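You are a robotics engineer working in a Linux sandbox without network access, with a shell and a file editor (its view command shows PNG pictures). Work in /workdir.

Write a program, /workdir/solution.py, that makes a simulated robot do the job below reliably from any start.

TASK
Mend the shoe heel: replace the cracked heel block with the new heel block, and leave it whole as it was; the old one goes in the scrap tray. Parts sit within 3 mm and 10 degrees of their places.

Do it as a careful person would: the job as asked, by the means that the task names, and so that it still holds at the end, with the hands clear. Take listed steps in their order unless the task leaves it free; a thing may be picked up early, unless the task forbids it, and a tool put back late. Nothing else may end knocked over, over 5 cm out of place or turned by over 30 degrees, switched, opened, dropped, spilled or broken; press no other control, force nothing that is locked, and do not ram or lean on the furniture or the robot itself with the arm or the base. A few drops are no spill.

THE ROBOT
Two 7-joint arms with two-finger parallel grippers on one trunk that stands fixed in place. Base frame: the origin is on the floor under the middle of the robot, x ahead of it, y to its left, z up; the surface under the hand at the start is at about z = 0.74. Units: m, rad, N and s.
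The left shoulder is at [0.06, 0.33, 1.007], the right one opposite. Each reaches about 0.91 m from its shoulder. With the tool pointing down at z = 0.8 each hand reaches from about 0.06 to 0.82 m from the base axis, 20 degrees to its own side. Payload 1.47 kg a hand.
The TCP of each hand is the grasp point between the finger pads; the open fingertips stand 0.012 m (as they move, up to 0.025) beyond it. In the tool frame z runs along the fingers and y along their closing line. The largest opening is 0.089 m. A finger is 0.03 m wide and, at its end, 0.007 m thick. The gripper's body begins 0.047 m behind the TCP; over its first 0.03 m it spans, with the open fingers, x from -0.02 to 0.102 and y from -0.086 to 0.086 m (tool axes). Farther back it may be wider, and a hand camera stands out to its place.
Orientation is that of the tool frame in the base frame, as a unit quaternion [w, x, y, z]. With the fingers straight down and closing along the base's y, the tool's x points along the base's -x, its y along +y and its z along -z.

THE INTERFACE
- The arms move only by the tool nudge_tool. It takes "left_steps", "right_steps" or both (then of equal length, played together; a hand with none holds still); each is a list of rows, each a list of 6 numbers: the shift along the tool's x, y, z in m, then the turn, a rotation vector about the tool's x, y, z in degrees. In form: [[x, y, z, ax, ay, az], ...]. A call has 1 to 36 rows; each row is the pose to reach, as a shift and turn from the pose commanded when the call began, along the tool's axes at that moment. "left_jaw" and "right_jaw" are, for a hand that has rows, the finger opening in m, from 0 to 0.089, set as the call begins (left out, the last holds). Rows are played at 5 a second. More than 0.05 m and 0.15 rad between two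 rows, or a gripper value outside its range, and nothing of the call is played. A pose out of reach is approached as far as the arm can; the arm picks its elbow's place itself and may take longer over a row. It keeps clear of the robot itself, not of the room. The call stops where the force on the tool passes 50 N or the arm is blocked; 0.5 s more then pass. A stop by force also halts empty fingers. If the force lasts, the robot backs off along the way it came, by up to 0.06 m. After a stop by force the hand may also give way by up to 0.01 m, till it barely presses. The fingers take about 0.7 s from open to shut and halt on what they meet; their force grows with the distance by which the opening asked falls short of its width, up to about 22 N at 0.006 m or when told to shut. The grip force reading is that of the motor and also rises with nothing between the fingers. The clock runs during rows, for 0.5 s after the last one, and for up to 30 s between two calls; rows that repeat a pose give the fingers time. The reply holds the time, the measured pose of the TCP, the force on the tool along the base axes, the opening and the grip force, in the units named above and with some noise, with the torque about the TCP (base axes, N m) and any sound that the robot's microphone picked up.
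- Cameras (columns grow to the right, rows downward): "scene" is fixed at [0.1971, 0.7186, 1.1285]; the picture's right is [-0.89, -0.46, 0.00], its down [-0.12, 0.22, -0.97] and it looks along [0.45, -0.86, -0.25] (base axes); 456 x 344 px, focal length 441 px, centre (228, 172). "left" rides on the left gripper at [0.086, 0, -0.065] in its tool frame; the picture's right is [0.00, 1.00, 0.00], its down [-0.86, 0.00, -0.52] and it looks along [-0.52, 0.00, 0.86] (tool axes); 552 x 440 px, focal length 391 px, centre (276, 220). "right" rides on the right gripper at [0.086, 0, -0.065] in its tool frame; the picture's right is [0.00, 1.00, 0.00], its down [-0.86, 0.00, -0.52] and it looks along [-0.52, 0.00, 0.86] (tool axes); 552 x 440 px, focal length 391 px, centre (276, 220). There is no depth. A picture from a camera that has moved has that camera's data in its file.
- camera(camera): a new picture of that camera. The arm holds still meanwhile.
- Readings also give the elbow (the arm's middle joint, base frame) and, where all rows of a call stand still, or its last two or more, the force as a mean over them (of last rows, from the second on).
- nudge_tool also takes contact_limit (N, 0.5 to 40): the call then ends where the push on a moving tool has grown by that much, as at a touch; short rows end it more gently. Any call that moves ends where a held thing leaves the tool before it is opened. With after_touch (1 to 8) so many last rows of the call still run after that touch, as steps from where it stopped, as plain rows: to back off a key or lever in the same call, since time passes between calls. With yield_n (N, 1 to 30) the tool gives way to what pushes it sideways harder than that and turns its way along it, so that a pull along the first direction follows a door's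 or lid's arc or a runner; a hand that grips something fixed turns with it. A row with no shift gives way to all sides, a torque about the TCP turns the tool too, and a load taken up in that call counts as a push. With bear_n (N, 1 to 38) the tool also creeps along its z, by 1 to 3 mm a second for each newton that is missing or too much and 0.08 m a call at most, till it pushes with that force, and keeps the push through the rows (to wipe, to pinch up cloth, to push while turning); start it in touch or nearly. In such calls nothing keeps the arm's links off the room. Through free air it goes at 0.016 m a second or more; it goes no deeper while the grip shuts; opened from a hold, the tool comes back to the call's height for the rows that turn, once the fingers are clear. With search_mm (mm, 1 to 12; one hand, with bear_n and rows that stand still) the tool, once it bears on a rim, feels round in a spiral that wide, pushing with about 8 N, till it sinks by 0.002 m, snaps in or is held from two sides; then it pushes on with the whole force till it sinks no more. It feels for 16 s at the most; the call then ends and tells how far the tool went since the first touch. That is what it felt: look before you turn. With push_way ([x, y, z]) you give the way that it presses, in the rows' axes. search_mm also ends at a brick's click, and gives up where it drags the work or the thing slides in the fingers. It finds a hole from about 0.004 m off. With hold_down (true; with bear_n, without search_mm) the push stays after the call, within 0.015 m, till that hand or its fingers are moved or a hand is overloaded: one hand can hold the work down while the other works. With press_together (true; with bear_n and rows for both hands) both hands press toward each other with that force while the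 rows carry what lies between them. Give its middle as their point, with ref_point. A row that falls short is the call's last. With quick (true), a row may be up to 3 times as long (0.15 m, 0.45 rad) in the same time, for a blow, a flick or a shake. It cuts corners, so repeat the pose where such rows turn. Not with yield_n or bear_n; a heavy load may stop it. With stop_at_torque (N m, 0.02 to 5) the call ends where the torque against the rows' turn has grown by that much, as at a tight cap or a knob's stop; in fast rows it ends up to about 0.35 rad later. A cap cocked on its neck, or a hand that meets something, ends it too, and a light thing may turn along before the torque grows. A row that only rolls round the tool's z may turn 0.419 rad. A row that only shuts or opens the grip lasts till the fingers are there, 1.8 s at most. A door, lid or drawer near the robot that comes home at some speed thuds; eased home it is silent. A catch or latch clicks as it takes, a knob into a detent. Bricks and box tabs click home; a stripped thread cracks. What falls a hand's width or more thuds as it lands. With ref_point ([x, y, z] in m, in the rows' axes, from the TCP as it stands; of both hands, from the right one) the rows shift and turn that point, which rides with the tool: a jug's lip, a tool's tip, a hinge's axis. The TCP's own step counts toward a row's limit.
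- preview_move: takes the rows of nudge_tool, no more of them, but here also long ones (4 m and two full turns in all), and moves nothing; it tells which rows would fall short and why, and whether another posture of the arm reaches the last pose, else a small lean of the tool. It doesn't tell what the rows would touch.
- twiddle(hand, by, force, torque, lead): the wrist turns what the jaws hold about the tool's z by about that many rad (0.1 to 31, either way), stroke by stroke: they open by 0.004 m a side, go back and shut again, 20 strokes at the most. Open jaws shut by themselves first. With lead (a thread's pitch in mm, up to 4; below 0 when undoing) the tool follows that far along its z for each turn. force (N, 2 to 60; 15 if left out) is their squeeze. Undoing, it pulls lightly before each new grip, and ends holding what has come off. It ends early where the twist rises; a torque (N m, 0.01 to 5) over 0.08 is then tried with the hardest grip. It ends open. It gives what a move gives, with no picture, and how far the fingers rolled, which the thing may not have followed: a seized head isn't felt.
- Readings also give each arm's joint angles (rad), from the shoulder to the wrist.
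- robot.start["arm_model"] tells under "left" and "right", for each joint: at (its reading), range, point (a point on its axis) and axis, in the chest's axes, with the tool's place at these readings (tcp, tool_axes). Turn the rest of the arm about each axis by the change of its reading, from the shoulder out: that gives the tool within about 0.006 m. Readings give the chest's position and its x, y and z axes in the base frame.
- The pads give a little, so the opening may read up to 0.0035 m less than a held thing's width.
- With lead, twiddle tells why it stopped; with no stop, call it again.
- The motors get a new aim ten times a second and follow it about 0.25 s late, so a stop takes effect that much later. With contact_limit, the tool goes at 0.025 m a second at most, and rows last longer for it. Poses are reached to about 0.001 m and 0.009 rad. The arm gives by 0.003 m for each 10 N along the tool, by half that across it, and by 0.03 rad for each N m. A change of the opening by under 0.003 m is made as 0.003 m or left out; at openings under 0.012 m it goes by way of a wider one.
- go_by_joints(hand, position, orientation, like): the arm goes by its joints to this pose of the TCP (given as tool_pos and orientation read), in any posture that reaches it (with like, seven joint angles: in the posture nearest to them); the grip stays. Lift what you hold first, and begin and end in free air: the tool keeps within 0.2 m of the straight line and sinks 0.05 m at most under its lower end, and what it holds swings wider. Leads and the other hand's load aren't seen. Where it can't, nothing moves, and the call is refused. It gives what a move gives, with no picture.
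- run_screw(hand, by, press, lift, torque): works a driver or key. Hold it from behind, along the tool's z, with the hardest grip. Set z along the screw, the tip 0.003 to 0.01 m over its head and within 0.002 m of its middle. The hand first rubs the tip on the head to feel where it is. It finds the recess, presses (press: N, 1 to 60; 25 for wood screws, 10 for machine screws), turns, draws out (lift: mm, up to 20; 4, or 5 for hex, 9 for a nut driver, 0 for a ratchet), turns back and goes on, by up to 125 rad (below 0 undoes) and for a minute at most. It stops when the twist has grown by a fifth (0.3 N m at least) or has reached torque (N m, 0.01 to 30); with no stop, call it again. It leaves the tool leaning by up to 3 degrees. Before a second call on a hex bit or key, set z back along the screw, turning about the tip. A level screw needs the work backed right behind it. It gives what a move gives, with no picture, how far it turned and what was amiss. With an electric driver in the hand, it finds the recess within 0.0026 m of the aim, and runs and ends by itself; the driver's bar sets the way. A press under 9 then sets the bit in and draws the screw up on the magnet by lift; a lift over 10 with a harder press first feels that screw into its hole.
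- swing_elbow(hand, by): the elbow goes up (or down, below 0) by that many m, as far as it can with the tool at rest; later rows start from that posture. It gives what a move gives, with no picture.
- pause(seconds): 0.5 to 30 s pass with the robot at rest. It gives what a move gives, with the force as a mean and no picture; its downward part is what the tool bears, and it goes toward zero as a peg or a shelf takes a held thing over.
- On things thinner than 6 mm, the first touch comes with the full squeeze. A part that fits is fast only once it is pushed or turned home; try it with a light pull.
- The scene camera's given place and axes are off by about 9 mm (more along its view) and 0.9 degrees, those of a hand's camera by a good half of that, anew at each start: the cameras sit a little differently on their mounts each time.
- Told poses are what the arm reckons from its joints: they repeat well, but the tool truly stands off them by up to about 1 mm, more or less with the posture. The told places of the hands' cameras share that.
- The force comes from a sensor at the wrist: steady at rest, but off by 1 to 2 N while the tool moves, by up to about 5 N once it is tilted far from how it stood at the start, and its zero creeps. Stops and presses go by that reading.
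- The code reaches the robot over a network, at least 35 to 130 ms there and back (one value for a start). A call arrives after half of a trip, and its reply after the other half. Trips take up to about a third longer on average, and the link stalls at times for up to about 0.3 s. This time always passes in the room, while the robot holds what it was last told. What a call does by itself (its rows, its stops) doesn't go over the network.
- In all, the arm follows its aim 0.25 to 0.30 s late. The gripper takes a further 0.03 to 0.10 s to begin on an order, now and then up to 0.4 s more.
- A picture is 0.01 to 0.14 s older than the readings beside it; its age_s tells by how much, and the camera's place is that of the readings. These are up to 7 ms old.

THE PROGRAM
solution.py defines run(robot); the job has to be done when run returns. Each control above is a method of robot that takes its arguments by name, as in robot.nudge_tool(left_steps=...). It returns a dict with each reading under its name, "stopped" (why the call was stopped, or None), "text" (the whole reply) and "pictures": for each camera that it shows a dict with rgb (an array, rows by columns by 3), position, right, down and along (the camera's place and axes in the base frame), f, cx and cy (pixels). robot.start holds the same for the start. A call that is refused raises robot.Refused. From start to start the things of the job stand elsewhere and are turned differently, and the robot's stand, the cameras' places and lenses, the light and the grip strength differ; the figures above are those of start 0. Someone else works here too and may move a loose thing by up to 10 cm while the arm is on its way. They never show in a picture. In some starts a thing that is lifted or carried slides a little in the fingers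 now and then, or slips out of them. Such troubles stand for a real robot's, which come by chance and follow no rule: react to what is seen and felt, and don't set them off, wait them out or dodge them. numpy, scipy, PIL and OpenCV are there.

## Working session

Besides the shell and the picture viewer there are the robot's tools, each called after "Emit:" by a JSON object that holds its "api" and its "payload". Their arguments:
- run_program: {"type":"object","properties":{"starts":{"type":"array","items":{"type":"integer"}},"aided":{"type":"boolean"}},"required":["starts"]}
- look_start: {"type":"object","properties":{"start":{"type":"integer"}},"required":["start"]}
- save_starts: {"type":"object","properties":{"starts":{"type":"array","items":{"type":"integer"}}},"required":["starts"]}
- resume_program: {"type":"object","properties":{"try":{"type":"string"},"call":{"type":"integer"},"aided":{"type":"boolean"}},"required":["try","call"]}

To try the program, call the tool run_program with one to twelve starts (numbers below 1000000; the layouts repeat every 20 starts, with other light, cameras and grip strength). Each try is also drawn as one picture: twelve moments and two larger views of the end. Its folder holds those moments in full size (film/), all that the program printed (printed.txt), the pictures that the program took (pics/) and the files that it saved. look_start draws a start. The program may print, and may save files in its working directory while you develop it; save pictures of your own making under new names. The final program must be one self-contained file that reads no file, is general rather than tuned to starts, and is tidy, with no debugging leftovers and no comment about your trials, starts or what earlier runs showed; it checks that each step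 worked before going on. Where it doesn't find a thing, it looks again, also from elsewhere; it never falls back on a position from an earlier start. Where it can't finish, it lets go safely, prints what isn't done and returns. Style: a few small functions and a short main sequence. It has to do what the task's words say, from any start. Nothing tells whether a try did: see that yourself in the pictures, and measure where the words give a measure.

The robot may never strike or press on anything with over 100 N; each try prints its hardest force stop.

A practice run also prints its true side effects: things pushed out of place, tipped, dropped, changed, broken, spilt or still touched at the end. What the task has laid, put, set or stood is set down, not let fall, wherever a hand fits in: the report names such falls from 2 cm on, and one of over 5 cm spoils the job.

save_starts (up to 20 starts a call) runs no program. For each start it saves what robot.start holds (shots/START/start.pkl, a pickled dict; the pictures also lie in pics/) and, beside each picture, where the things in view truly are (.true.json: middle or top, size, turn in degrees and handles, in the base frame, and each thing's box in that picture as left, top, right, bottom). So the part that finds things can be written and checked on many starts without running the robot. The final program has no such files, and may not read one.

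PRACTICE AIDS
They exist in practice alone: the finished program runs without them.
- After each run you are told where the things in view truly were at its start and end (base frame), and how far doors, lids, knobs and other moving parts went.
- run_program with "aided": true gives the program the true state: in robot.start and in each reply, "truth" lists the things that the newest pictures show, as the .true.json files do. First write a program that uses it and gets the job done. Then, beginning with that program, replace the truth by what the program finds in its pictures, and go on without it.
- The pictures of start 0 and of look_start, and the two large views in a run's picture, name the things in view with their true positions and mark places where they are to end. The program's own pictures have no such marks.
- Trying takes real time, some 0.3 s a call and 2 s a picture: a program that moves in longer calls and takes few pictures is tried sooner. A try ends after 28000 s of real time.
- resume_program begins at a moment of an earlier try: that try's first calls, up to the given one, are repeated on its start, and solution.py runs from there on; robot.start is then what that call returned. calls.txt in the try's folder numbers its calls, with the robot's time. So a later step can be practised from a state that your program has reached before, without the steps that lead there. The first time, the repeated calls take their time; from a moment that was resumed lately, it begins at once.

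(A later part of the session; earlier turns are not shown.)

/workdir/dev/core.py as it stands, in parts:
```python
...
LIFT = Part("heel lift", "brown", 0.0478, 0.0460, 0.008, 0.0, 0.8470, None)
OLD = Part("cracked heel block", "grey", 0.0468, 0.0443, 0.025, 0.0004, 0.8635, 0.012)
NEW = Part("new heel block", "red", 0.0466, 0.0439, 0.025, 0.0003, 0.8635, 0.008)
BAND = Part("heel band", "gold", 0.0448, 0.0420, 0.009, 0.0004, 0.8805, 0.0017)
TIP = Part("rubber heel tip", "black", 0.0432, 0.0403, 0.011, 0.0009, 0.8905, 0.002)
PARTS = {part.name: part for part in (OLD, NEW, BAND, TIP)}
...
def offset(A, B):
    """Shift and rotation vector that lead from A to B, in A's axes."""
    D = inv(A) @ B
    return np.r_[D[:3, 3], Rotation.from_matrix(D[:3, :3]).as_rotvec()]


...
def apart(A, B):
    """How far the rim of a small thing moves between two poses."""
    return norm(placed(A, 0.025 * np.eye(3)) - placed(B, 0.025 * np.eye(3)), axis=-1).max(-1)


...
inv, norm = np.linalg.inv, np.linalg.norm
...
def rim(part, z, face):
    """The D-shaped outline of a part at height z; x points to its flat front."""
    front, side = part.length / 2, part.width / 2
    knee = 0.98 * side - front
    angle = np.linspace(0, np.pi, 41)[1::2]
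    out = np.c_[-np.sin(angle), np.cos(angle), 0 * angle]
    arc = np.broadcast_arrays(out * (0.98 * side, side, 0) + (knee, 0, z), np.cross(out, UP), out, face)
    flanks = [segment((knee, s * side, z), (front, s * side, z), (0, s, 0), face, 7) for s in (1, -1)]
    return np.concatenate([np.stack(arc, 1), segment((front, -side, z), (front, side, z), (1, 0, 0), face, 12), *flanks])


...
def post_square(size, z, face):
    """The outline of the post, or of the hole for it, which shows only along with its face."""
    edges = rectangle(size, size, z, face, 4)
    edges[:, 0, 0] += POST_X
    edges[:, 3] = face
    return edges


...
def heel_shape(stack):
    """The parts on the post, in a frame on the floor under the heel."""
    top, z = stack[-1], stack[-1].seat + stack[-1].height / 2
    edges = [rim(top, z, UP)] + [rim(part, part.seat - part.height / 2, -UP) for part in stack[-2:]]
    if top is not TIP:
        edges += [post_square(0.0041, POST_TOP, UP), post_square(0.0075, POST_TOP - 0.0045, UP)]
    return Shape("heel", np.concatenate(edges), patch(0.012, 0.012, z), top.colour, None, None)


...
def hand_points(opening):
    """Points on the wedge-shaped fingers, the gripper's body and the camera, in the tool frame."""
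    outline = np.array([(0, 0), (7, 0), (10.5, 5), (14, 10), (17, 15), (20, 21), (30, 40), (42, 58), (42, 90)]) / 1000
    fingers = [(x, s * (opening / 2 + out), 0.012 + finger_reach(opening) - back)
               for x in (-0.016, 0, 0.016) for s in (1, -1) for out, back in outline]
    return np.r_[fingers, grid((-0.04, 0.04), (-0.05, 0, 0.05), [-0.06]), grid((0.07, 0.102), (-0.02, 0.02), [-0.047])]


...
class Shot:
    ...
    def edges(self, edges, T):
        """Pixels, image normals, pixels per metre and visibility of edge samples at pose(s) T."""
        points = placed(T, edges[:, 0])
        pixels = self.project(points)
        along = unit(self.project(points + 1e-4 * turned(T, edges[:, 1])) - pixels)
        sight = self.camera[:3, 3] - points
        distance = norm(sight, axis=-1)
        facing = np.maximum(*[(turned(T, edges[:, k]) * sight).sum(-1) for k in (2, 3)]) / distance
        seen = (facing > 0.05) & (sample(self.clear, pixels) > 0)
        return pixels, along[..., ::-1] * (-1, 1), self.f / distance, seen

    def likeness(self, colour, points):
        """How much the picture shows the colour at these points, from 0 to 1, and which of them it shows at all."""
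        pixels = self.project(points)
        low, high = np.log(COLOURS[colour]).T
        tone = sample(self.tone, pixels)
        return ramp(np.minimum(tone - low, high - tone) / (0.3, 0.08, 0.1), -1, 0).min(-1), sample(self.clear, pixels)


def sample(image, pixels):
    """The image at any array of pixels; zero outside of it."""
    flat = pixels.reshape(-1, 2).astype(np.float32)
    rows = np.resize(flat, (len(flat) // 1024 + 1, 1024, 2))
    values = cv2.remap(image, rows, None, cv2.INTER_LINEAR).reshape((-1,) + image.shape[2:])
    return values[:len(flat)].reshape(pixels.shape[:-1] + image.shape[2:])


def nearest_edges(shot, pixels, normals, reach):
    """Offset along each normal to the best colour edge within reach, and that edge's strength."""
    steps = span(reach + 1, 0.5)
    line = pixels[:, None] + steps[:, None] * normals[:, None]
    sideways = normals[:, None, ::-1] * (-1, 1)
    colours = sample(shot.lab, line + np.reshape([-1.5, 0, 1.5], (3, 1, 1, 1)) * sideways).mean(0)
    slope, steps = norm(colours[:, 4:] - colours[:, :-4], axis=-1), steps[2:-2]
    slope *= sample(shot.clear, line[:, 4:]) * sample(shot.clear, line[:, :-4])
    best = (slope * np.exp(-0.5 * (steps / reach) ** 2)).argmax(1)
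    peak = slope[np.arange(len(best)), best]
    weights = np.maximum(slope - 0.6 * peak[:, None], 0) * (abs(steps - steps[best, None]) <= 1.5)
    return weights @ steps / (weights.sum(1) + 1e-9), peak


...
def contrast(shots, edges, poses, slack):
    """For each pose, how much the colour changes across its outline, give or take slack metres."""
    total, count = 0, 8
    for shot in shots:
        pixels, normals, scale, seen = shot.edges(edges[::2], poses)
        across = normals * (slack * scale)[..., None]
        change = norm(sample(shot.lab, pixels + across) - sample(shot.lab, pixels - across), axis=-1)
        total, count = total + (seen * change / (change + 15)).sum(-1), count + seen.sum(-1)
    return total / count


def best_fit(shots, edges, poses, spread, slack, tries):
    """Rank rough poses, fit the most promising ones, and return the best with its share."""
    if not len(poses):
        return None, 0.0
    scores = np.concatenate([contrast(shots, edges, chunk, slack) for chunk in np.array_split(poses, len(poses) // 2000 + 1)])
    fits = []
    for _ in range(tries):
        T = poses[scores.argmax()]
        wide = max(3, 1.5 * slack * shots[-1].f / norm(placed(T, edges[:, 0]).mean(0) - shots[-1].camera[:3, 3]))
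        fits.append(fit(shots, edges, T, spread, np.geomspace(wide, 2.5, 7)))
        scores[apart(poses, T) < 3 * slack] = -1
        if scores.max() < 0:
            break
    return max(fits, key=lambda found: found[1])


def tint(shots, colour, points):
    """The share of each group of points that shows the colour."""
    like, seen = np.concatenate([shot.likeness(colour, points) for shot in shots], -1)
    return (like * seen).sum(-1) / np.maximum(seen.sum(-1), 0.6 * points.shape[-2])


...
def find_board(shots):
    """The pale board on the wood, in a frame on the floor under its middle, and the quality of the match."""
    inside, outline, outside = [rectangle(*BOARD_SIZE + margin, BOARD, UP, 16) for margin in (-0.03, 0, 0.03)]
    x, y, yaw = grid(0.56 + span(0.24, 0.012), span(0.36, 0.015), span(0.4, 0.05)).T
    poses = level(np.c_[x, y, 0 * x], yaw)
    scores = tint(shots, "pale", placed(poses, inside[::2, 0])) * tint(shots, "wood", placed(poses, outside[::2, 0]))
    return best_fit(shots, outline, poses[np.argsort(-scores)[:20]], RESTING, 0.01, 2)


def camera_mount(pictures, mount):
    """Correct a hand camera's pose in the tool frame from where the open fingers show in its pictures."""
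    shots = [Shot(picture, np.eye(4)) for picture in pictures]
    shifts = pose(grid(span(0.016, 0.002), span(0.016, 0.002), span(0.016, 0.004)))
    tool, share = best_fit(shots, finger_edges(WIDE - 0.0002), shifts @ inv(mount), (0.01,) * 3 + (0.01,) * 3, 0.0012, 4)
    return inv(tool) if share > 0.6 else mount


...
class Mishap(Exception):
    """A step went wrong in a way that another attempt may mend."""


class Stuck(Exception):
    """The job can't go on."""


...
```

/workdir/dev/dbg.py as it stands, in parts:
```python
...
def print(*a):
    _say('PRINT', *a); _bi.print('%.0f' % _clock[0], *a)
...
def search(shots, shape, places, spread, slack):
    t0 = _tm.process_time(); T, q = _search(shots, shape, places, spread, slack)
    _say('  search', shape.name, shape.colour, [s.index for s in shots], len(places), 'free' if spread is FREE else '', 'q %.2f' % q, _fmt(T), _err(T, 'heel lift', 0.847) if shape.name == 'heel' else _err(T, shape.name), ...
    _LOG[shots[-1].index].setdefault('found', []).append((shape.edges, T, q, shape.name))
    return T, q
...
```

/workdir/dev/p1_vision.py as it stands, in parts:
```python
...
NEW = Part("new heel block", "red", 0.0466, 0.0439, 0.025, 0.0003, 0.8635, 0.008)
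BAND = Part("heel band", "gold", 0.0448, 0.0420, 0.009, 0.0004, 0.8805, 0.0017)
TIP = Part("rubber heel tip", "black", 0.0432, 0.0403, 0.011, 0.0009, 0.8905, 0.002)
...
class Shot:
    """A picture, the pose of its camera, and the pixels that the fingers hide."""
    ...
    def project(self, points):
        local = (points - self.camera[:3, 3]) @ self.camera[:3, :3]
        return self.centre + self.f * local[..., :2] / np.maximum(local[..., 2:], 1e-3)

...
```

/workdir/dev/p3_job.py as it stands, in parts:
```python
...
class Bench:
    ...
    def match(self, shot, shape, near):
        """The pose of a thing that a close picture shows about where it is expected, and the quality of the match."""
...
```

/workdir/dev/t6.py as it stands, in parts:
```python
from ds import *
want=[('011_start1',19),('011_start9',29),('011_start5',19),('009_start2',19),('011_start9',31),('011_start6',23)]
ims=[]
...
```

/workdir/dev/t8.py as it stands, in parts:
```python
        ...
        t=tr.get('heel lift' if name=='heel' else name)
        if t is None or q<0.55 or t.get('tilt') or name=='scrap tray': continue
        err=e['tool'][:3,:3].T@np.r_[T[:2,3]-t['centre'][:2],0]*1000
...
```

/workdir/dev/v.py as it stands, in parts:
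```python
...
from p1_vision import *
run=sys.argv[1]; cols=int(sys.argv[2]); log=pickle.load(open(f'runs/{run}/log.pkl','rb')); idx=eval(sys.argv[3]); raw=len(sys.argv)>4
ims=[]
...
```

View /workdir/pics/m.png

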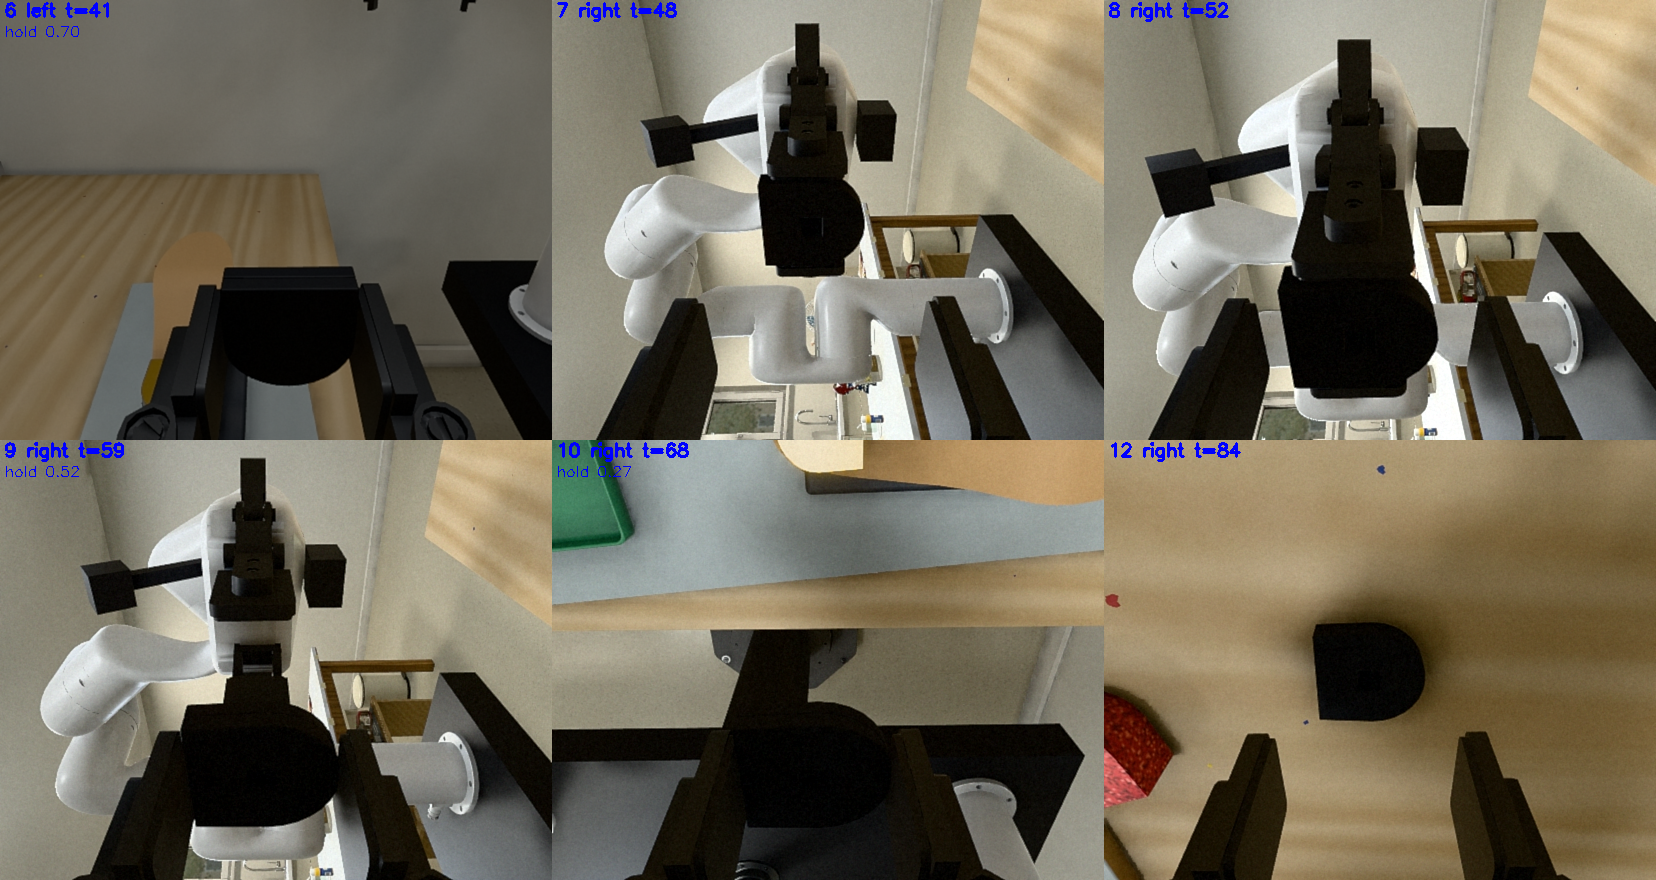

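View /workdir/runs/012_start0/film.png

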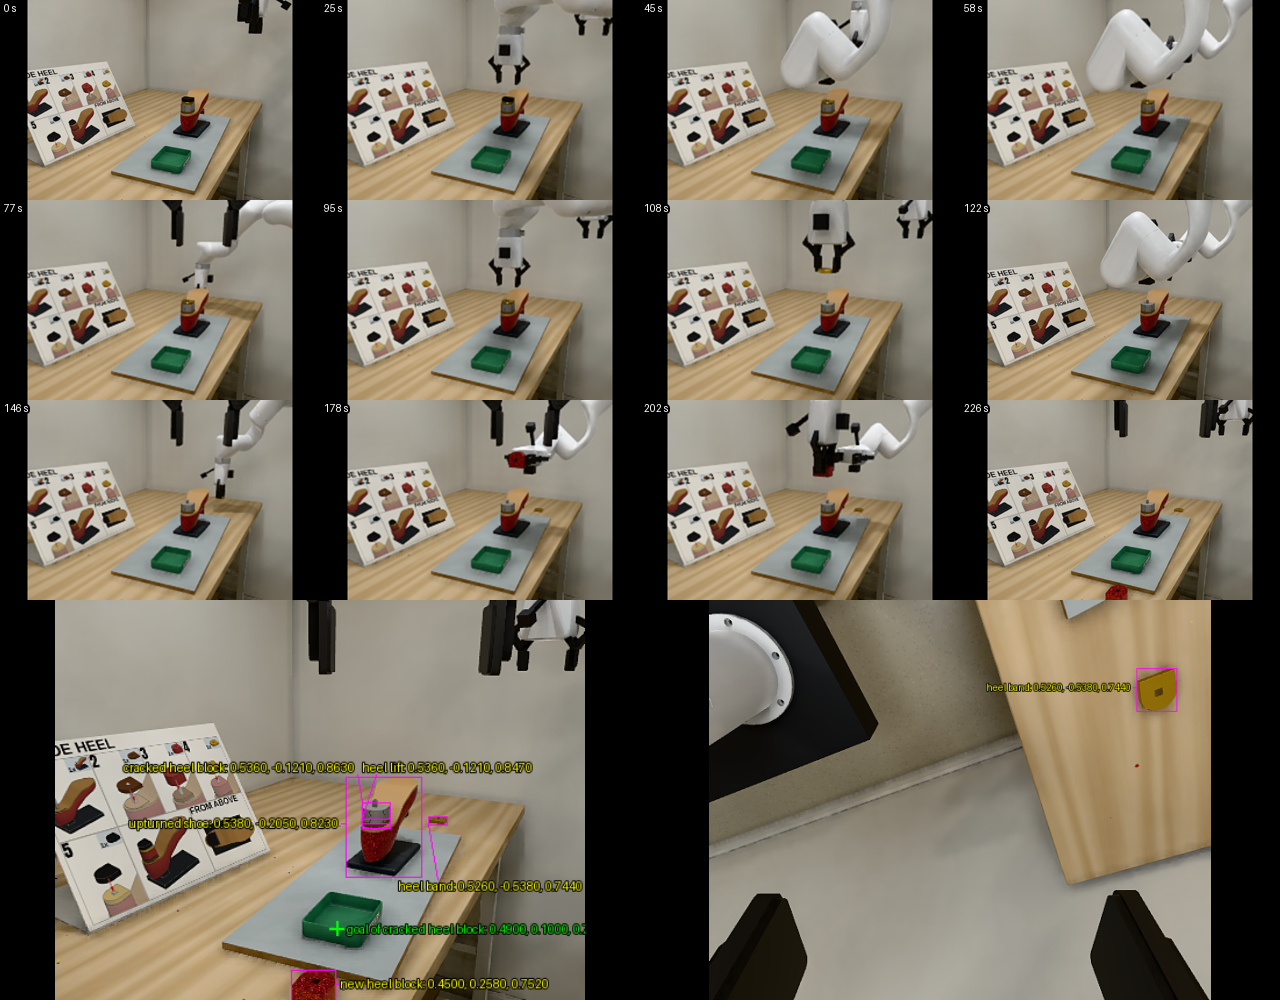

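```bash
cd /workdir && cat > dev/t9.py <<'EOF'
from ds import *
def crop(run,i,name,gain,r=75,k=2.6):
    e=pickle.load(open(f'runs/{run}/log.pkl','rb'))[i]; t=[t for t in e['truth'] if t['name']==name][0]
    sh=Shot(e['pic'],e['tool']@e['mount']); c=sh.project(np.array([t['centre']]))[0]
    im=np.clip(((e['pic']['rgb']/255.)*gain)**0.7*255,0,255).astype(np.uint8)[...,::-1]
    M=np.array([[k,0,k*(r-c[0])],[0,k,k*(r-c[1])]]); im=cv2.warpAffine(im,M,(390,390),flags=cv2.INTER_CUBIC)
    cv2.putText(im,f'{run} {i} tilt {t.get("tilt")}',(4,16),0,0.5,(255,0,0),1); return im
R='012_start0'
rows=[[crop(R,11,TIP.name,5,110,1.77),crop(R,12,TIP.name,5),crop(R,3,TIP.name,5),crop('009_start2',34,TIP.name,5)],
[crop(R,21,BAND.name,1,110,1.77),crop(R,22,BAND.name,1),crop('009_start2',21,BAND.name,1),crop('009_start2',23,BAND.name,1,110,1.77)],
[crop(R,23,NEW.name,1.5),crop(R,25,NEW.name,1.5,110,1.77),crop(R,32,NEW.name,1.5,110,1.77),crop(R,33,NEW.name,1.5)]]
cv2.imwrite('pics/m.png',np.vstack([np.hstack(r) for r in rows]))
EOF
python3 dev/t9.py; grep -n "hold\|search" runs/012_start0/log.txt | sed -n 14,60p | cut -c1-200
```

```text
81: 111.1 c56    hold heel band q 0.85 at [-2.7 -0.2 20.9] change [0.5 0.2 0.5] [-0. -1. -0.] bias [-0.6 -0.6 -0. ] ERR -0.1 -0.5 1.0 yaw -178.0 (true tilt 90)
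92: 129.5 c67    hold heel band q 0.77 at [-0.1 -0.  20.7] change [ 0. -0.  0.] [0. 0. 0.] bias [-0.5  0.4  0.4] ERR -0.1 -0.5 -0.3 yaw -174.9 (true tilt 90)
97: 138.3 c71    hold heel band q 0.83 at [-0.8  0.5 21. ] change [-0.5  0.7 -0.2] [ 0.2 -0.4  0.3] bias [-0.5  0.4  0.4] ERR -1.1 -0.3 0.1 yaw 0.5 (true tilt 178)
102: 146.0 c74    hold heel band q 0.81 at [-1.4  0.4 21.6] change [ 0.1  0.6 -0.7] [ 0.  -0.3  0.2] bias [-0.5  0.4  0.4] ERR -1.7 -0.1 0.1 yaw 0.8 (true tilt 179)
117: 158.2 c82    search new heel block red [23] 141  q 0.89 (0.5942 -0.4283 0.7525) y-160.4 t0.0 ERR 0.2 0.7 0.5 yaw -0.4 (true tilt 0) 0.1s
120: 161.1 c84    search new heel block red [24] 140  q 0.84 (0.5944 -0.4286 0.7525) y-160.6 t0.0 ERR 0.4 0.4 0.5 yaw -0.6 (true tilt 0) 0.1s
126: 166.1 c87    search new heel block red [25] 142  q 0.80 (0.5942 -0.4286 0.7526) y-160.3 t0.0 ERR 0.2 0.4 0.6 yaw -0.3 (true tilt 0) 0.1s
129: 168.5 c89    hold new heel block q 0.79 at [ 2.2 -0.  23.9] change [ 0. -0.  0.] [ 0.  0. -0.] bias [-0.9  0.1 -0.1] ERR 0.2 0.4 -0.4 yaw -0.5 (true tilt 0)
134: 178.1 c93    hold new heel block q 0.85 at [ 2.  -0.1 24.1] change [ 0.2 -0.1 -0.2] [-0.1 -0.   0.1] bias [-0.9  0.1 -0.1] ERR -0.6 -0.2 1.1 yaw 12.0 (true tilt 90)
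145: 196.3 c104   hold new heel block q 0.72 at [ 0.4  0.  18.7] change [-0.  0.  0.] [ 0. -0.  0.] bias [ 0.2  1.1 -0. ] ERR 0.4 -0.2 1.0 yaw 27.6 (true tilt 90)
150: 205.1 c108   hold new heel block q 0.73 at [ 0.7 -0.2 18.3] change [ 0.2 -0.3  0.4] [0.1 0.4 0.1] bias [ 0.2  1.1 -0. ] ERR 0.8 0.5 0.8 yaw -0.0 (true tilt 180)
155: 211.5 c111   hold new heel block q 0.78 at [ 0.5 -0.3 18.5] change [ 0.   0.2 -0.2] [ 0.1  0.3 -0. ] bias [ 0.2  1.1 -0. ] ERR 0.5 0.5 0.8 yaw -0.3 (true tilt 180)
```

View /workdir/pics/m.png

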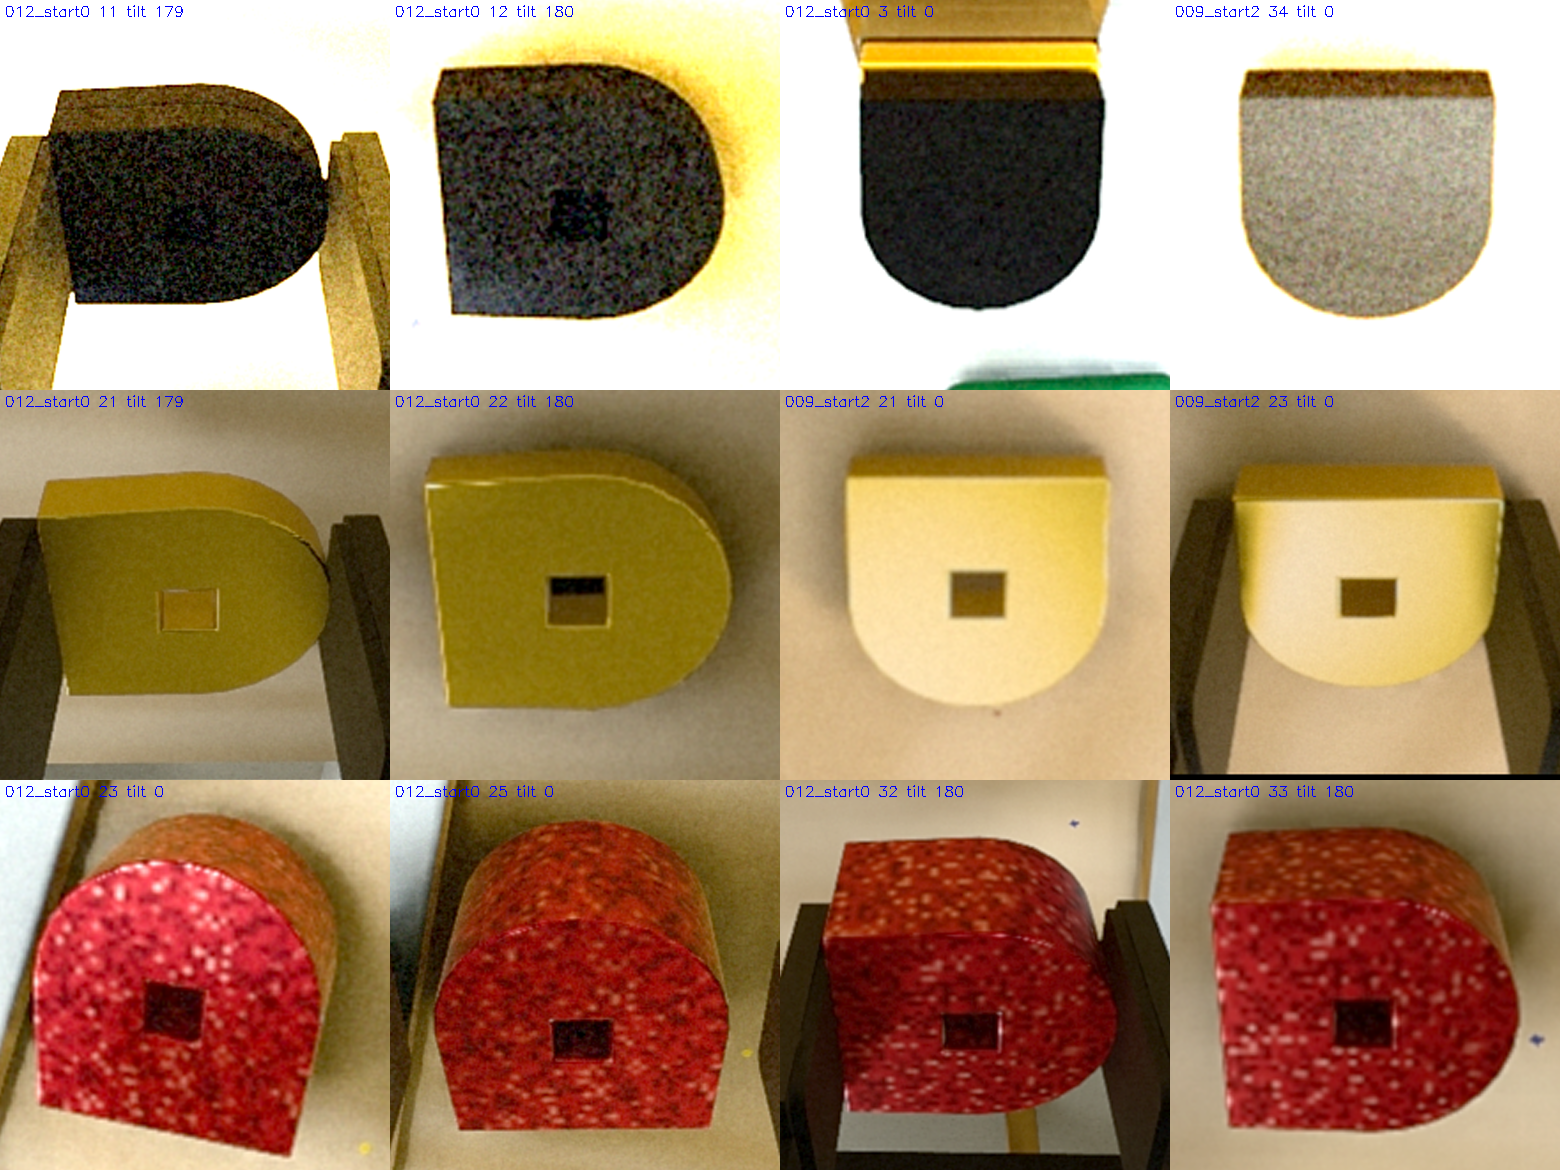

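```bash
cd /workdir && grep -n "jaw': 0.0}" runs/012_start0/log.txt | cut -c1-120; mkdir -p dev/old1 && cp dev/p?_*.py dev/dbg.py dev/old1/
cat > dev/p1_vision.py <<'EOF'
"""Mend the shoe heel: take off the tip, the band and the cracked block, then stack the new block, the band and the tip.

Things are found by fitting their outlines to the pictures of the hand cameras. Poses are 4x4 matrices in the base frame.
"""
from collections import namedtuple
from contextlib import suppress
from itertools import chain

import cv2
import numpy as np
from numpy.linalg import inv, norm
from scipy.ndimage import maximum_filter1d
from scipy.spatial.transform import Rotation

UP = np.array([0, 0, 1.0])
TABLE, BOARD, BOARD_SIZE = 0.740, 0.752, np.array([0.24, 0.62])
TRAY_SIZE, TRAY_FLOOR = np.array([0.11, 0.09, 0.025]), 0.004
HOLE, POST_X, POST_TOP = 0.009, 0.0007, 0.8905
WIDE, OPEN = 0.089, 0.060
CARRY_HEIGHT, CLEAR_HEIGHT = 0.82, 0.95
LIKELY, SURE = 0.35, 0.5

# seat: height of the part's middle on the heel; grip: height of the fingertips over its underside.
Part = namedtuple("Part", "name colour size seat grip")
LIFT = Part("heel lift", "brown", (0.0478, 0.0460, 0.008), 0.8470, None)
OLD = Part("cracked heel block", "grey", (0.0468, 0.0443, 0.025), 0.8635, 0.012)
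NEW = Part("new heel block", "red", (0.0466, 0.0439, 0.025), 0.8635, 0.008)
BAND = Part("heel band", "gold", (0.0448, 0.0420, 0.009), 0.8805, 0.0017)
TIP = Part("rubber heel tip", "black", (0.0432, 0.0403, 0.011), 0.8905, 0.002)

# Ranges of brightness (as a share of the picture's bright parts), of red / green and of green / blue.
COLOURS = {"black": ((0.01, 0.3), (0.85, 1.6), (0.8, 2.2)), "grey": ((0.22, 0.75), (0.9, 1.25), (0.9, 1.55)),
           "brown": ((0.12, 0.65), (1.3, 2.3), (1.3, 60)), "gold": ((0.2, 3.0), (1.0, 1.55), (1.18, 60)),
           "red": ((0.08, 0.9), (2.2, 60), (0.5, 3.0)), "green": ((0.1, 1.1), (0.1, 0.8), (1.0, 3.0)),
           "pale": ((0.5, 3.0), (0.85, 1.07), (0.85, 1.17)), "wood": ((0.65, 3.0), (1.08, 1.4), (1.18, 1.7))}

# How far a fit may shift along x, y, z and turn about them.
RESTING = (0.01, 0.01, 0.0002, 0.002, 0.002, 0.3)
LEANING = (0.01, 0.01, 0.001, 0.02, 0.02, 0.3)
FREE = (0.01, 0.01, 0.006, 0.15, 0.15, 0.3)

# Where a hand looks over the bench from, and its heading in degrees.
OVERVIEWS = [("right", (0.33, -0.20, 1.15), 160), ("left", (0.33, 0.20, 1.15), -160), ("left", (0.35, 0, 1.15), 180),
             ("left", (0.55, 0.15, 1.10), -90), ("left", (0.52, 0.15, 1.10), 90),
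             ("right", (0.55, -0.15, 1.10), 90), ("right", (0.52, -0.15, 1.10), -90)]


class Mishap(Exception):
    """A step went wrong in a way that another attempt may mend."""


class Stuck(Exception):
    """The job can't go on."""


# ---------------------------------------------------------------- poses

def pose(xyz=(0, 0, 0), turn=(0, 0, 0)):
    """A pose, or a stack of them, from a place and a rotation vector."""
    xyz, turn = np.broadcast_arrays(np.asarray(xyz, float), np.asarray(turn, float))
    T = np.zeros(xyz.shape[:-1] + (4, 4))
    T[..., :3, :3] = Rotation.from_rotvec(turn.reshape(-1, 3).copy()).as_matrix().reshape(xyz.shape + (3,))
    T[..., :3, 3], T[..., 3, 3] = xyz, 1
    return T


def level(xyz, yaw):
    return pose(xyz, np.multiply.outer(yaw, UP))


def flipped(T):
    return T @ pose(turn=(np.pi, 0, 0))


def downward(xyz, yaw):
    return flipped(level(xyz, yaw))


def raised(T, dz):
    return pose(UP * dz) @ T


def offset(A, B):
    """Shift and rotation vector that lead from A to B, in A's axes."""
    D = inv(A) @ B
    return np.r_[D[:3, 3], Rotation.from_matrix(D[:3, :3]).as_rotvec()]


def turned(T, vectors):
    return vectors @ np.swapaxes(T[..., :3, :3], -1, -2)


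def placed(T, points):
    return turned(T, points) + T[..., None, :3, 3]


def heading(T):
    return np.arctan2(T[..., 1, 0], T[..., 0, 0])


def apart(A, B):
    """How far the rim of a small thing moves between two poses."""
    return norm(placed(A, 0.025 * np.eye(3)) - placed(B, 0.025 * np.eye(3)), axis=-1).max(-1)


def wrap(angle):
    return (angle + np.pi) % (2 * np.pi) - np.pi


def unit(v):
    return v / (norm(v, axis=-1, keepdims=True) + 1e-12)


def ramp(value, low, high):
    return np.clip((value - low) / (high - low), 0, 1)


def grid(*axes):
    return np.stack(np.meshgrid(*axes, indexing="ij"), -1).reshape(-1, len(axes))


def span(half, step):
    return step * np.arange(-round(half / step), round(half / step) + 1)


def circle(count):
    return np.linspace(0, 2 * np.pi, count, endpoint=False)


# ---------------------------------------------------------------- shapes

# An edge sample is four vectors: point, direction, and the normals of the two faces that meet there.
# face: points that show the colour; stances: the poses in which the thing can rest on a plane.
Shape = namedtuple("Shape", "name edges face colour stances size")


def segment(start, end, face, other, count):
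    points = np.linspace(start, end, 2 * count + 1)[1::2]
    return np.stack(np.broadcast_arrays(points, unit(np.subtract(end, start)), face, other), 1)


def rectangle(length, width, z, face, count):
    ends = np.array([(1, 1, 0), (-1, 1, 0), (-1, -1, 0), (1, -1, 0)]) * (length / 2, width / 2, 0) + UP * z
    sides = zip(np.roll(ends, 1, 0), ends)
    return np.concatenate([segment(a, b, face, unit(np.cross(b - a, UP)), count) for a, b in sides])


def rim(part, z, face):
    """The D-shaped outline of a part at height z; x points to its flat front."""
    front, side = part.size[0] / 2, part.size[1] / 2
    knee = 0.98 * side - front
    angle = np.linspace(0, np.pi, 41)[1::2]
    out = np.c_[-np.sin(angle), np.cos(angle), 0 * angle]
    arc = np.stack(np.broadcast_arrays(out * (0.98 * side, side, 0) + (knee, 0, z), np.cross(out, UP), out, face), 1)
    flanks = [segment((knee, s * side, z), (front, s * side, z), (0, s, 0), face, 7) for s in (1, -1)]
    return np.concatenate([arc, segment((front, -side, z), (front, side, z), (1, 0, 0), face, 12), *flanks])


def post_square(size, z, face, count=4):
    """The outline of the post, or of the hole for it, which shows only along with its face."""
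    edges = rectangle(size, size, z, face, count)
    edges[:, 0, 0] += POST_X
    edges[:, 3] = face
    return edges


def patch(half_length, half_width, z):
    return np.delete(grid((-1, 0, 1), (-1, 0, 1), [1]), 4, 0) * (half_length, half_width, z)


def stances(part):
    """How a part can rest on a plane: flat and, if it is thick, on a flank or on its front."""
    front, side, top = np.divide(part.size, 2)
    on_front = pose(UP * front, (np.pi / 2, 0, 0)) @ pose(turn=-np.pi / 2 * UP)
    return [pose(UP * top)] + [pose(UP * side, (np.pi / 2, 0, 0)), on_front] * int(top > 0.01)


def part_shape(part):
    """A loose part about its middle. The tip shows no hole."""
    front, side, top = np.divide(part.size, 2)
    edges = [rim(part, top, UP), rim(part, 0.0005 - top, -UP)]
    for s in (1, -1):
        edges.append(segment((front, s * side, -top), (front, s * side, top), (1, 0, 0), (0, s, 0), int(top / 0.003)))
        edges += [post_square(HOLE, s * top, s * UP)] * (part is not TIP)
    return Shape(part.name, np.concatenate(edges), patch(0.012, 0.012, top), part.colour, stances(part), part.size)


def heel_shape(stack):
    """The parts on the post, in a frame on the floor under the heel."""
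    top, z = stack[-1], stack[-1].seat + stack[-1].size[2] / 2
    edges = [rim(top, z, UP)] + [rim(part, part.seat - part.size[2] / 2, -UP) for part in stack[-2:]]
    if top is not TIP:
        edges += [post_square(0.004, POST_TOP, UP), post_square(0.0082, POST_TOP - 0.005, UP, 8)]
    return Shape("heel", np.concatenate(edges), patch(0.012, 0.012, z), top.colour, [pose(-UP * BOARD)], None)


TRAY = Shape("scrap tray", np.concatenate([rectangle(*TRAY_SIZE[:2], s * TRAY_SIZE[2] / 2, s * UP, 14) for s in (1, -1)]),
             patch(0.035, 0.025, 0), "green", [pose(UP * TRAY_SIZE[2] / 2)], TRAY_SIZE)


def finger_reach(opening):
    """How far the fingertips stand beyond the TCP at this opening."""
    return np.sqrt(0.055 ** 2 - (opening / 2 - 0.00894) ** 2) - 0.03004


def hand_points(opening):
    """Points on the wedge-shaped fingers, the gripper's body and the camera, in the tool frame."""
    outline = np.array([(0, 0), (7, 0), (10.5, 5), (14, 10), (17, 15), (20, 21), (30, 40), (42, 58), (42, 90)]) / 1000
    fingers = [(x, s * (opening / 2 + out), finger_reach(opening) - back)
               for x in (-0.016, 0, 0.016) for s in (1, -1) for out, back in outline]
    body = grid((-0.04, 0.04), (-0.05, 0, 0.05), [-0.06])
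    return np.r_[fingers, body, grid((0.07, 0.102), (-0.02, 0.02), [-0.047])]


def finger_edges():
    """The outline of the wide open fingers as their own camera sees it, in the tool frame."""
    lines = np.array([[(10, 44.6, 22.05), (-10, 44.6, 21.85)], [(-13.7, 44.6, 18), (-13.8, 44.6, 0)],
                      [(16.7, 46.4, 20.83), (16.7, 49.9, 20.83)], [(16.7, 51.36, 19), (16.7, 51.37, 10)],
                      [(8.7, 58.33, 2), (8.7, 58.4, -14)]]) / 1000 - UP * 0.012
    return np.concatenate([segment(*line * (1, s, 1), -UP, -UP, 8) for line in lines for s in (1, -1)])


def grips(part, T=np.eye(4)):
    """Tool poses in the frame of a part at T: twice across its flanks and twice along it, or else across its faces."""
    stance = max(stances(part), key=lambda stance: stance[2, :3] @ T[2, :3])
    _, width, height = abs(stance[:3, :3]) @ part.size
    z = max(part.grip, height - 0.017) + finger_reach(width)
    yaws = (0, 180, 90, -90) if stance[2, 2] > 0.5 else (0, 180, 0, 180)
    return inv(stance) @ downward([(0.002, 0, z)] * 2 + [(0, 0, z)] * 2, np.radians(yaws))


# ---------------------------------------------------------------- pictures

class Shot:
    """A picture, the pose of its camera, and the pixels that the hand leaves clear."""

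    def __init__(self, picture, camera):
        self.camera, self.f = camera, picture["f"]
        self.centre = np.array([picture["cx"], picture["cy"]]) - 0.5
        rgb = picture["rgb"].astype(np.float32) / 255
        self.lab = cv2.cvtColor(cv2.GaussianBlur(rgb, (0, 0), 0.6), cv2.COLOR_RGB2Lab)
        r, g, b = cv2.split(cv2.GaussianBlur(rgb, (0, 0), 1.5) + 0.02)
        self.tone = np.log(np.dstack([(r + g + b) / np.percentile(r + g + b, 80), r / g, g / b])).astype(np.float32)
        self.clear = np.ones(rgb.shape[:2], np.uint8)

    def project(self, points):
        local = (points - self.camera[:3, 3]) @ self.camera[:3, :3]
        return self.centre + self.f * local[..., :2] / np.maximum(local[..., 2:], 1e-3)

    def hide(self, points):
        cv2.fillConvexPoly(self.clear, cv2.convexHull(self.project(points).round().astype(np.int32)), 0)

    def edges(self, edges, T):
        """Pixels, image normals, pixels per metre and visibility of edge samples at pose(s) T."""
        points = placed(T, edges[:, 0])
        pixels = self.project(points)
        along = unit(self.project(points + 1e-4 * turned(T, edges[:, 1])) - pixels)
        sight = self.camera[:3, 3] - points
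        distance = norm(sight, axis=-1)
        facing = np.maximum(*[(turned(T, edges[:, k]) * sight).sum(-1) for k in (2, 3)]) / distance
        seen = (facing > 0.05) & (sample(self.clear, pixels) > 0)
        return pixels, along[..., ::-1] * (-1, 1), self.f / distance, seen

    def nearest_edges(self, pixels, normals, reach):
        """Offset along each normal to the best colour edge within reach, and that edge's strength."""
        steps = span(reach + 1, 0.5)
        line = pixels[:, None] + steps[:, None] * normals[:, None]
        sideways = np.reshape([-1.5, 0, 1.5], (3, 1, 1, 1)) * normals[:, None, ::-1] * (-1, 1)
        colours, clear = sample(self.lab, line + sideways).mean(0), sample(self.clear, line)
        slope, steps = norm(colours[:, 4:] - colours[:, :-4], axis=-1) * clear[:, 4:] * clear[:, :-4], steps[2:-2]
        best = (slope * np.exp(-0.5 * (steps / reach) ** 2)).argmax(1)
        peak = slope[np.arange(len(best)), best]
        weights = np.maximum(slope - 0.6 * peak[:, None], 0) * (abs(steps - steps[best, None]) <= 1.5)
        return weights @ steps / (weights.sum(1) + 1e-9), peak

    def likeness(self, colour, points):
        """How much the picture shows the colour at these points, from 0 to 1, and which of them it shows at all."""
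        pixels = self.project(points)
        tone, (low, high) = sample(self.tone, pixels), np.log(COLOURS[colour]).T
        return ramp(np.minimum(tone - low, high - tone) / (0.3, 0.08, 0.1), -1, 0).min(-1), sample(self.clear, pixels)


def sample(image, pixels):
    """The image at any array of pixels; zero outside of it."""
    flat = pixels.reshape(-1, 2).astype(np.float32)
    rows = np.resize(flat, (len(flat) // 1024 + 1, 1024, 2))
    values = cv2.remap(image, rows, None, cv2.INTER_LINEAR).reshape((-1,) + image.shape[2:])
    return values[:len(flat)].reshape(pixels.shape[:-1] + image.shape[2:])


def tint(shots, colour, points):
    """The share of each group of points that shows the colour."""
    like, seen = np.concatenate([shot.likeness(colour, points) for shot in shots], -1)
    return (like * seen).sum(-1) / np.maximum(seen.sum(-1), 0.6 * points.shape[-2])


def contrast(shots, edges, poses, slack):
    """For each pose, how much the colour changes across its outline, give or take slack metres."""
    total, count = 0, 8
    for shot in shots:
        pixels, normals, scale, seen = shot.edges(edges[::2], poses)
        across = normals * (slack * scale)[..., None]
        change = norm(sample(shot.lab, pixels + across) - sample(shot.lab, pixels - across), axis=-1)
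        total, count = total + (seen * change / (change + 15)).sum(-1), count + seen.sum(-1)
    return total / count


def fit(shots, edges, T, spread, reaches):
    """Pull a pose onto the pictures' edges. Returns it with the share of its visible outline that lies on one."""
    axes = np.kron(np.eye(2), T[:3, :3]) / np.reshape(spread, (6, 1))
    start, stiffness, nudges = T, axes.T @ axes, pose(*np.hsplit(1e-5 * np.eye(6), 2))
    for reach in reaches:
        found = []
        for shot in shots:
            pixels, normals, _, seen = shot.edges(edges, T)
            if seen.sum() >= 12:
                moved = shot.project(placed(T @ nudges, edges[seen, 0])) - pixels[seen]
                found.append(((moved * normals[seen]).sum(-1).T / 1e-5,
                              *shot.nearest_edges(pixels[seen], normals[seen], reach)))
        if not found:
            return T, 0.0
        J, miss, strength = map(np.concatenate, zip(*found))
        step = np.zeros(6)
        for scale in (1, 0.4, 0.25):
            w = ramp(strength, 1, 14) / (1 + ((miss - J @ step) / (scale * reach)) ** 2) ** 2 / (0.4 * reach) ** 2
            step = np.linalg.solve(J.T * w @ J + stiffness, J.T * w @ miss - stiffness @ offset(start, T))
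        T = T @ pose(step[:3], step[3:])
    return T, (ramp(strength, 3, 9) * ramp(abs(miss), 1.8, 0.8)).sum() / (len(miss) + 4)


def best_fit(shots, edges, poses, spread, slack, tries):
    """Rank rough poses, fit the most promising ones, and return the best with its share."""
    chunks = np.array_split(poses, len(poses) // 2000 + 1)
    scores, fits = np.concatenate([contrast(shots, edges, chunk, slack) for chunk in chunks]), []
    while len(fits) < tries and scores.max() >= 0:
        T = poses[scores.argmax()]
        distance = norm(placed(T, edges[:, 0]).mean(0) - shots[-1].camera[:3, 3])
        fits.append(fit(shots, edges, T, spread, np.geomspace(max(3, 1.5 * slack * shots[-1].f / distance), 2.5, 7)))
        scores[apart(poses, T) < 3 * slack] = -1
    return max(fits, key=lambda found: found[1])


def search(shots, shape, planes, spread, slack):
    """The best match for a shape that rests on one of these planes, any way round, and its quality from 0 to 1."""
    spins, found = level((0, 0, 0), circle(24)), [(None, 0.0)]
    for stance, trust in zip(shape.stances, (1, 0.9, 0.9)):
        likely = planes[tint(shots, shape.colour, placed(planes @ stance, shape.face)) > 0.4]
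        if len(likely):
            rough = [contrast(shots, shape.edges[::2], likely @ spin @ stance, 1.5 * slack) for spin in spins[::3]]
            poses = likely[np.argsort(-np.max(rough, 0))[:150], None] @ spins @ stance
            T, share = best_fit(shots, shape.edges, poses.reshape(-1, 4, 4), spread, slack, 6)
            found.append((T, trust * share * ramp(tint(shots, shape.colour, placed(T, shape.face)), 0.1, 0.6)))
    return max(found, key=lambda match: match[1])


def find_board(shots):
    """The pale board on the wood, in a frame on the floor under its middle, and the quality of the match."""
    inside, outline, outside = [rectangle(*BOARD_SIZE + margin, BOARD, UP, 16) for margin in (-0.03, 0, 0.03)]
    x, y, yaw = grid(0.56 + span(0.24, 0.012), span(0.36, 0.015), span(0.4, 0.05)).T
    poses = level(np.c_[x, y, 0 * x], yaw)
    scores = tint(shots, "pale", placed(poses, inside[::2, 0])) * tint(shots, "wood", placed(poses, outside[::2, 0]))
    return best_fit(shots, outline, poses[np.argsort(-scores)[:20]], RESTING, 0.01, 2)


def camera_mount(pictures, mount):
    """Correct a hand camera's pose in the tool frame from where the open fingers show in its pictures."""
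    shots = [Shot(picture, np.eye(4)) for picture in pictures]
    shifts = pose(grid(span(0.016, 0.002), span(0.016, 0.002), span(0.016, 0.004)))
    tool, share = best_fit(shots, finger_edges(), shifts @ inv(mount), [0.01] * 6, 0.0012, 4)
    return inv(tool) if share > 0.6 else mount
EOF
python3 - <<'EOF'
import sys; sys.path.insert(0,'/workdir/dev')
import importlib.util, numpy as np
def load(p,n):
    s=importlib.util.spec_from_file_location(n,p); m=importlib.util.module_from_spec(s); s.loader.exec_module(m); return m
o=load('/workdir/dev/old1/p1_vision.py','o'); n=load('/workdir/dev/p1_vision.py','n')
print(np.abs(o.finger_edges(0.0888)-n.finger_edges()).max(), o.finger_reach(0.0888))
for a,b in ((o.NEW,n.NEW),(o.TIP,n.TIP),(o.OLD,n.OLD),(o.BAND,n.BAND)): print(np.abs(o.grips(a)-n.grips(b)).max())
for s in n.stances(n.NEW): print(s.round(3)); print((s@n.grips(n.NEW,s)[0]).round(3))
EOF
```

```text
22:  31.8 c14      l 5 {'left_jaw': 0.0} [0.5354, -0.123, 0.9116] F [0.3, 0.2, 0.3] w 0.0413 j7 -47  
35:  54.2 c26      r 5 {'right_jaw': 0.0} [0.4506, -0.0423, 1.047] F [-0.3, -1.2, 3.0] w 0.0432 j7 -47  
38:  59.2 c29      r 5 {'right_jaw': 0.0} [0.4505, -0.0426, 1.0457] F [0.1, 0.0, -0.2] w 0.0432 j7 -47  
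74: 102.1 c51      l 5 {'left_jaw': 0.0} [0.5357, -0.1237, 0.9018] F [-0.1, 0.3, 2.5] w 0.0427 j7 -44  
87: 124.4 c63      r 5 {'right_jaw': 0.0} [0.45, -0.0412, 1.0471] F [0.3, -0.9, 0.0] w 0.0449 j7 -46  
90: 129.5 c66      r 5 {'right_jaw': 0.0} [0.45, -0.0412, 1.0471] F [0.0, -0.3, 0.1] w 0.0449 j7 -46  
127: 168.5 c88      r 5 {'right_jaw': 0.0} [0.5922, -0.4292, 0.7765] F [0.5, -0.3, 0.0] w 0.0444 j7 -32  
140: 191.3 c100     l 5 {'left_jaw': 0.0} [0.4499, 0.0425, 1.0521] F [0.2, 2.0, 0.0] w 0.0463 j7 -47  
143: 196.3 c103     l 5 {'left_jaw': 0.0} [0.45, 0.0425, 1.0521] F [-0.1, 1.4, -0.1] w 0.0463 j7 -47  
2.6973444853962275e-06 2.6973444853944928e-06
3.469446951953614e-18
0.0
0.0
0.0
[[1.    0.    0.    0.   ]
 [0.    1.    0.    0.   ]
 [0.    0.    1.    0.012]
 [0.    0.    0.    1.   ]]
[[ 1.     0.     0.     0.002]
 [ 0.    -1.    -0.     0.   ]
 [ 0.     0.    -1.     0.031]
 [ 0.     0.     0.     1.   ]]
[[ 1.     0.     0.     0.   ]
 [ 0.     0.    -1.     0.   ]
 [ 0.     1.     0.     0.022]
 [ 0.     0.     0.     1.   ]]
[[ 1.     0.     0.     0.002]
 [ 0.    -1.    -0.     0.   ]
 [ 0.     0.    -1.     0.052]
 [ 0.     0.     0.     1.   ]]
[[ 0.     1.     0.     0.   ]
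 [-0.     0.    -1.     0.   ]
 [-1.     0.     0.     0.023]
 [ 0.     0.     0.     1.   ]]
[[ 1.     0.     0.     0.002]
 [ 0.    -1.    -0.     0.   ]
 [ 0.     0.    -1.     0.054]
 [ 0.     0.     0.     1.   ]]
```

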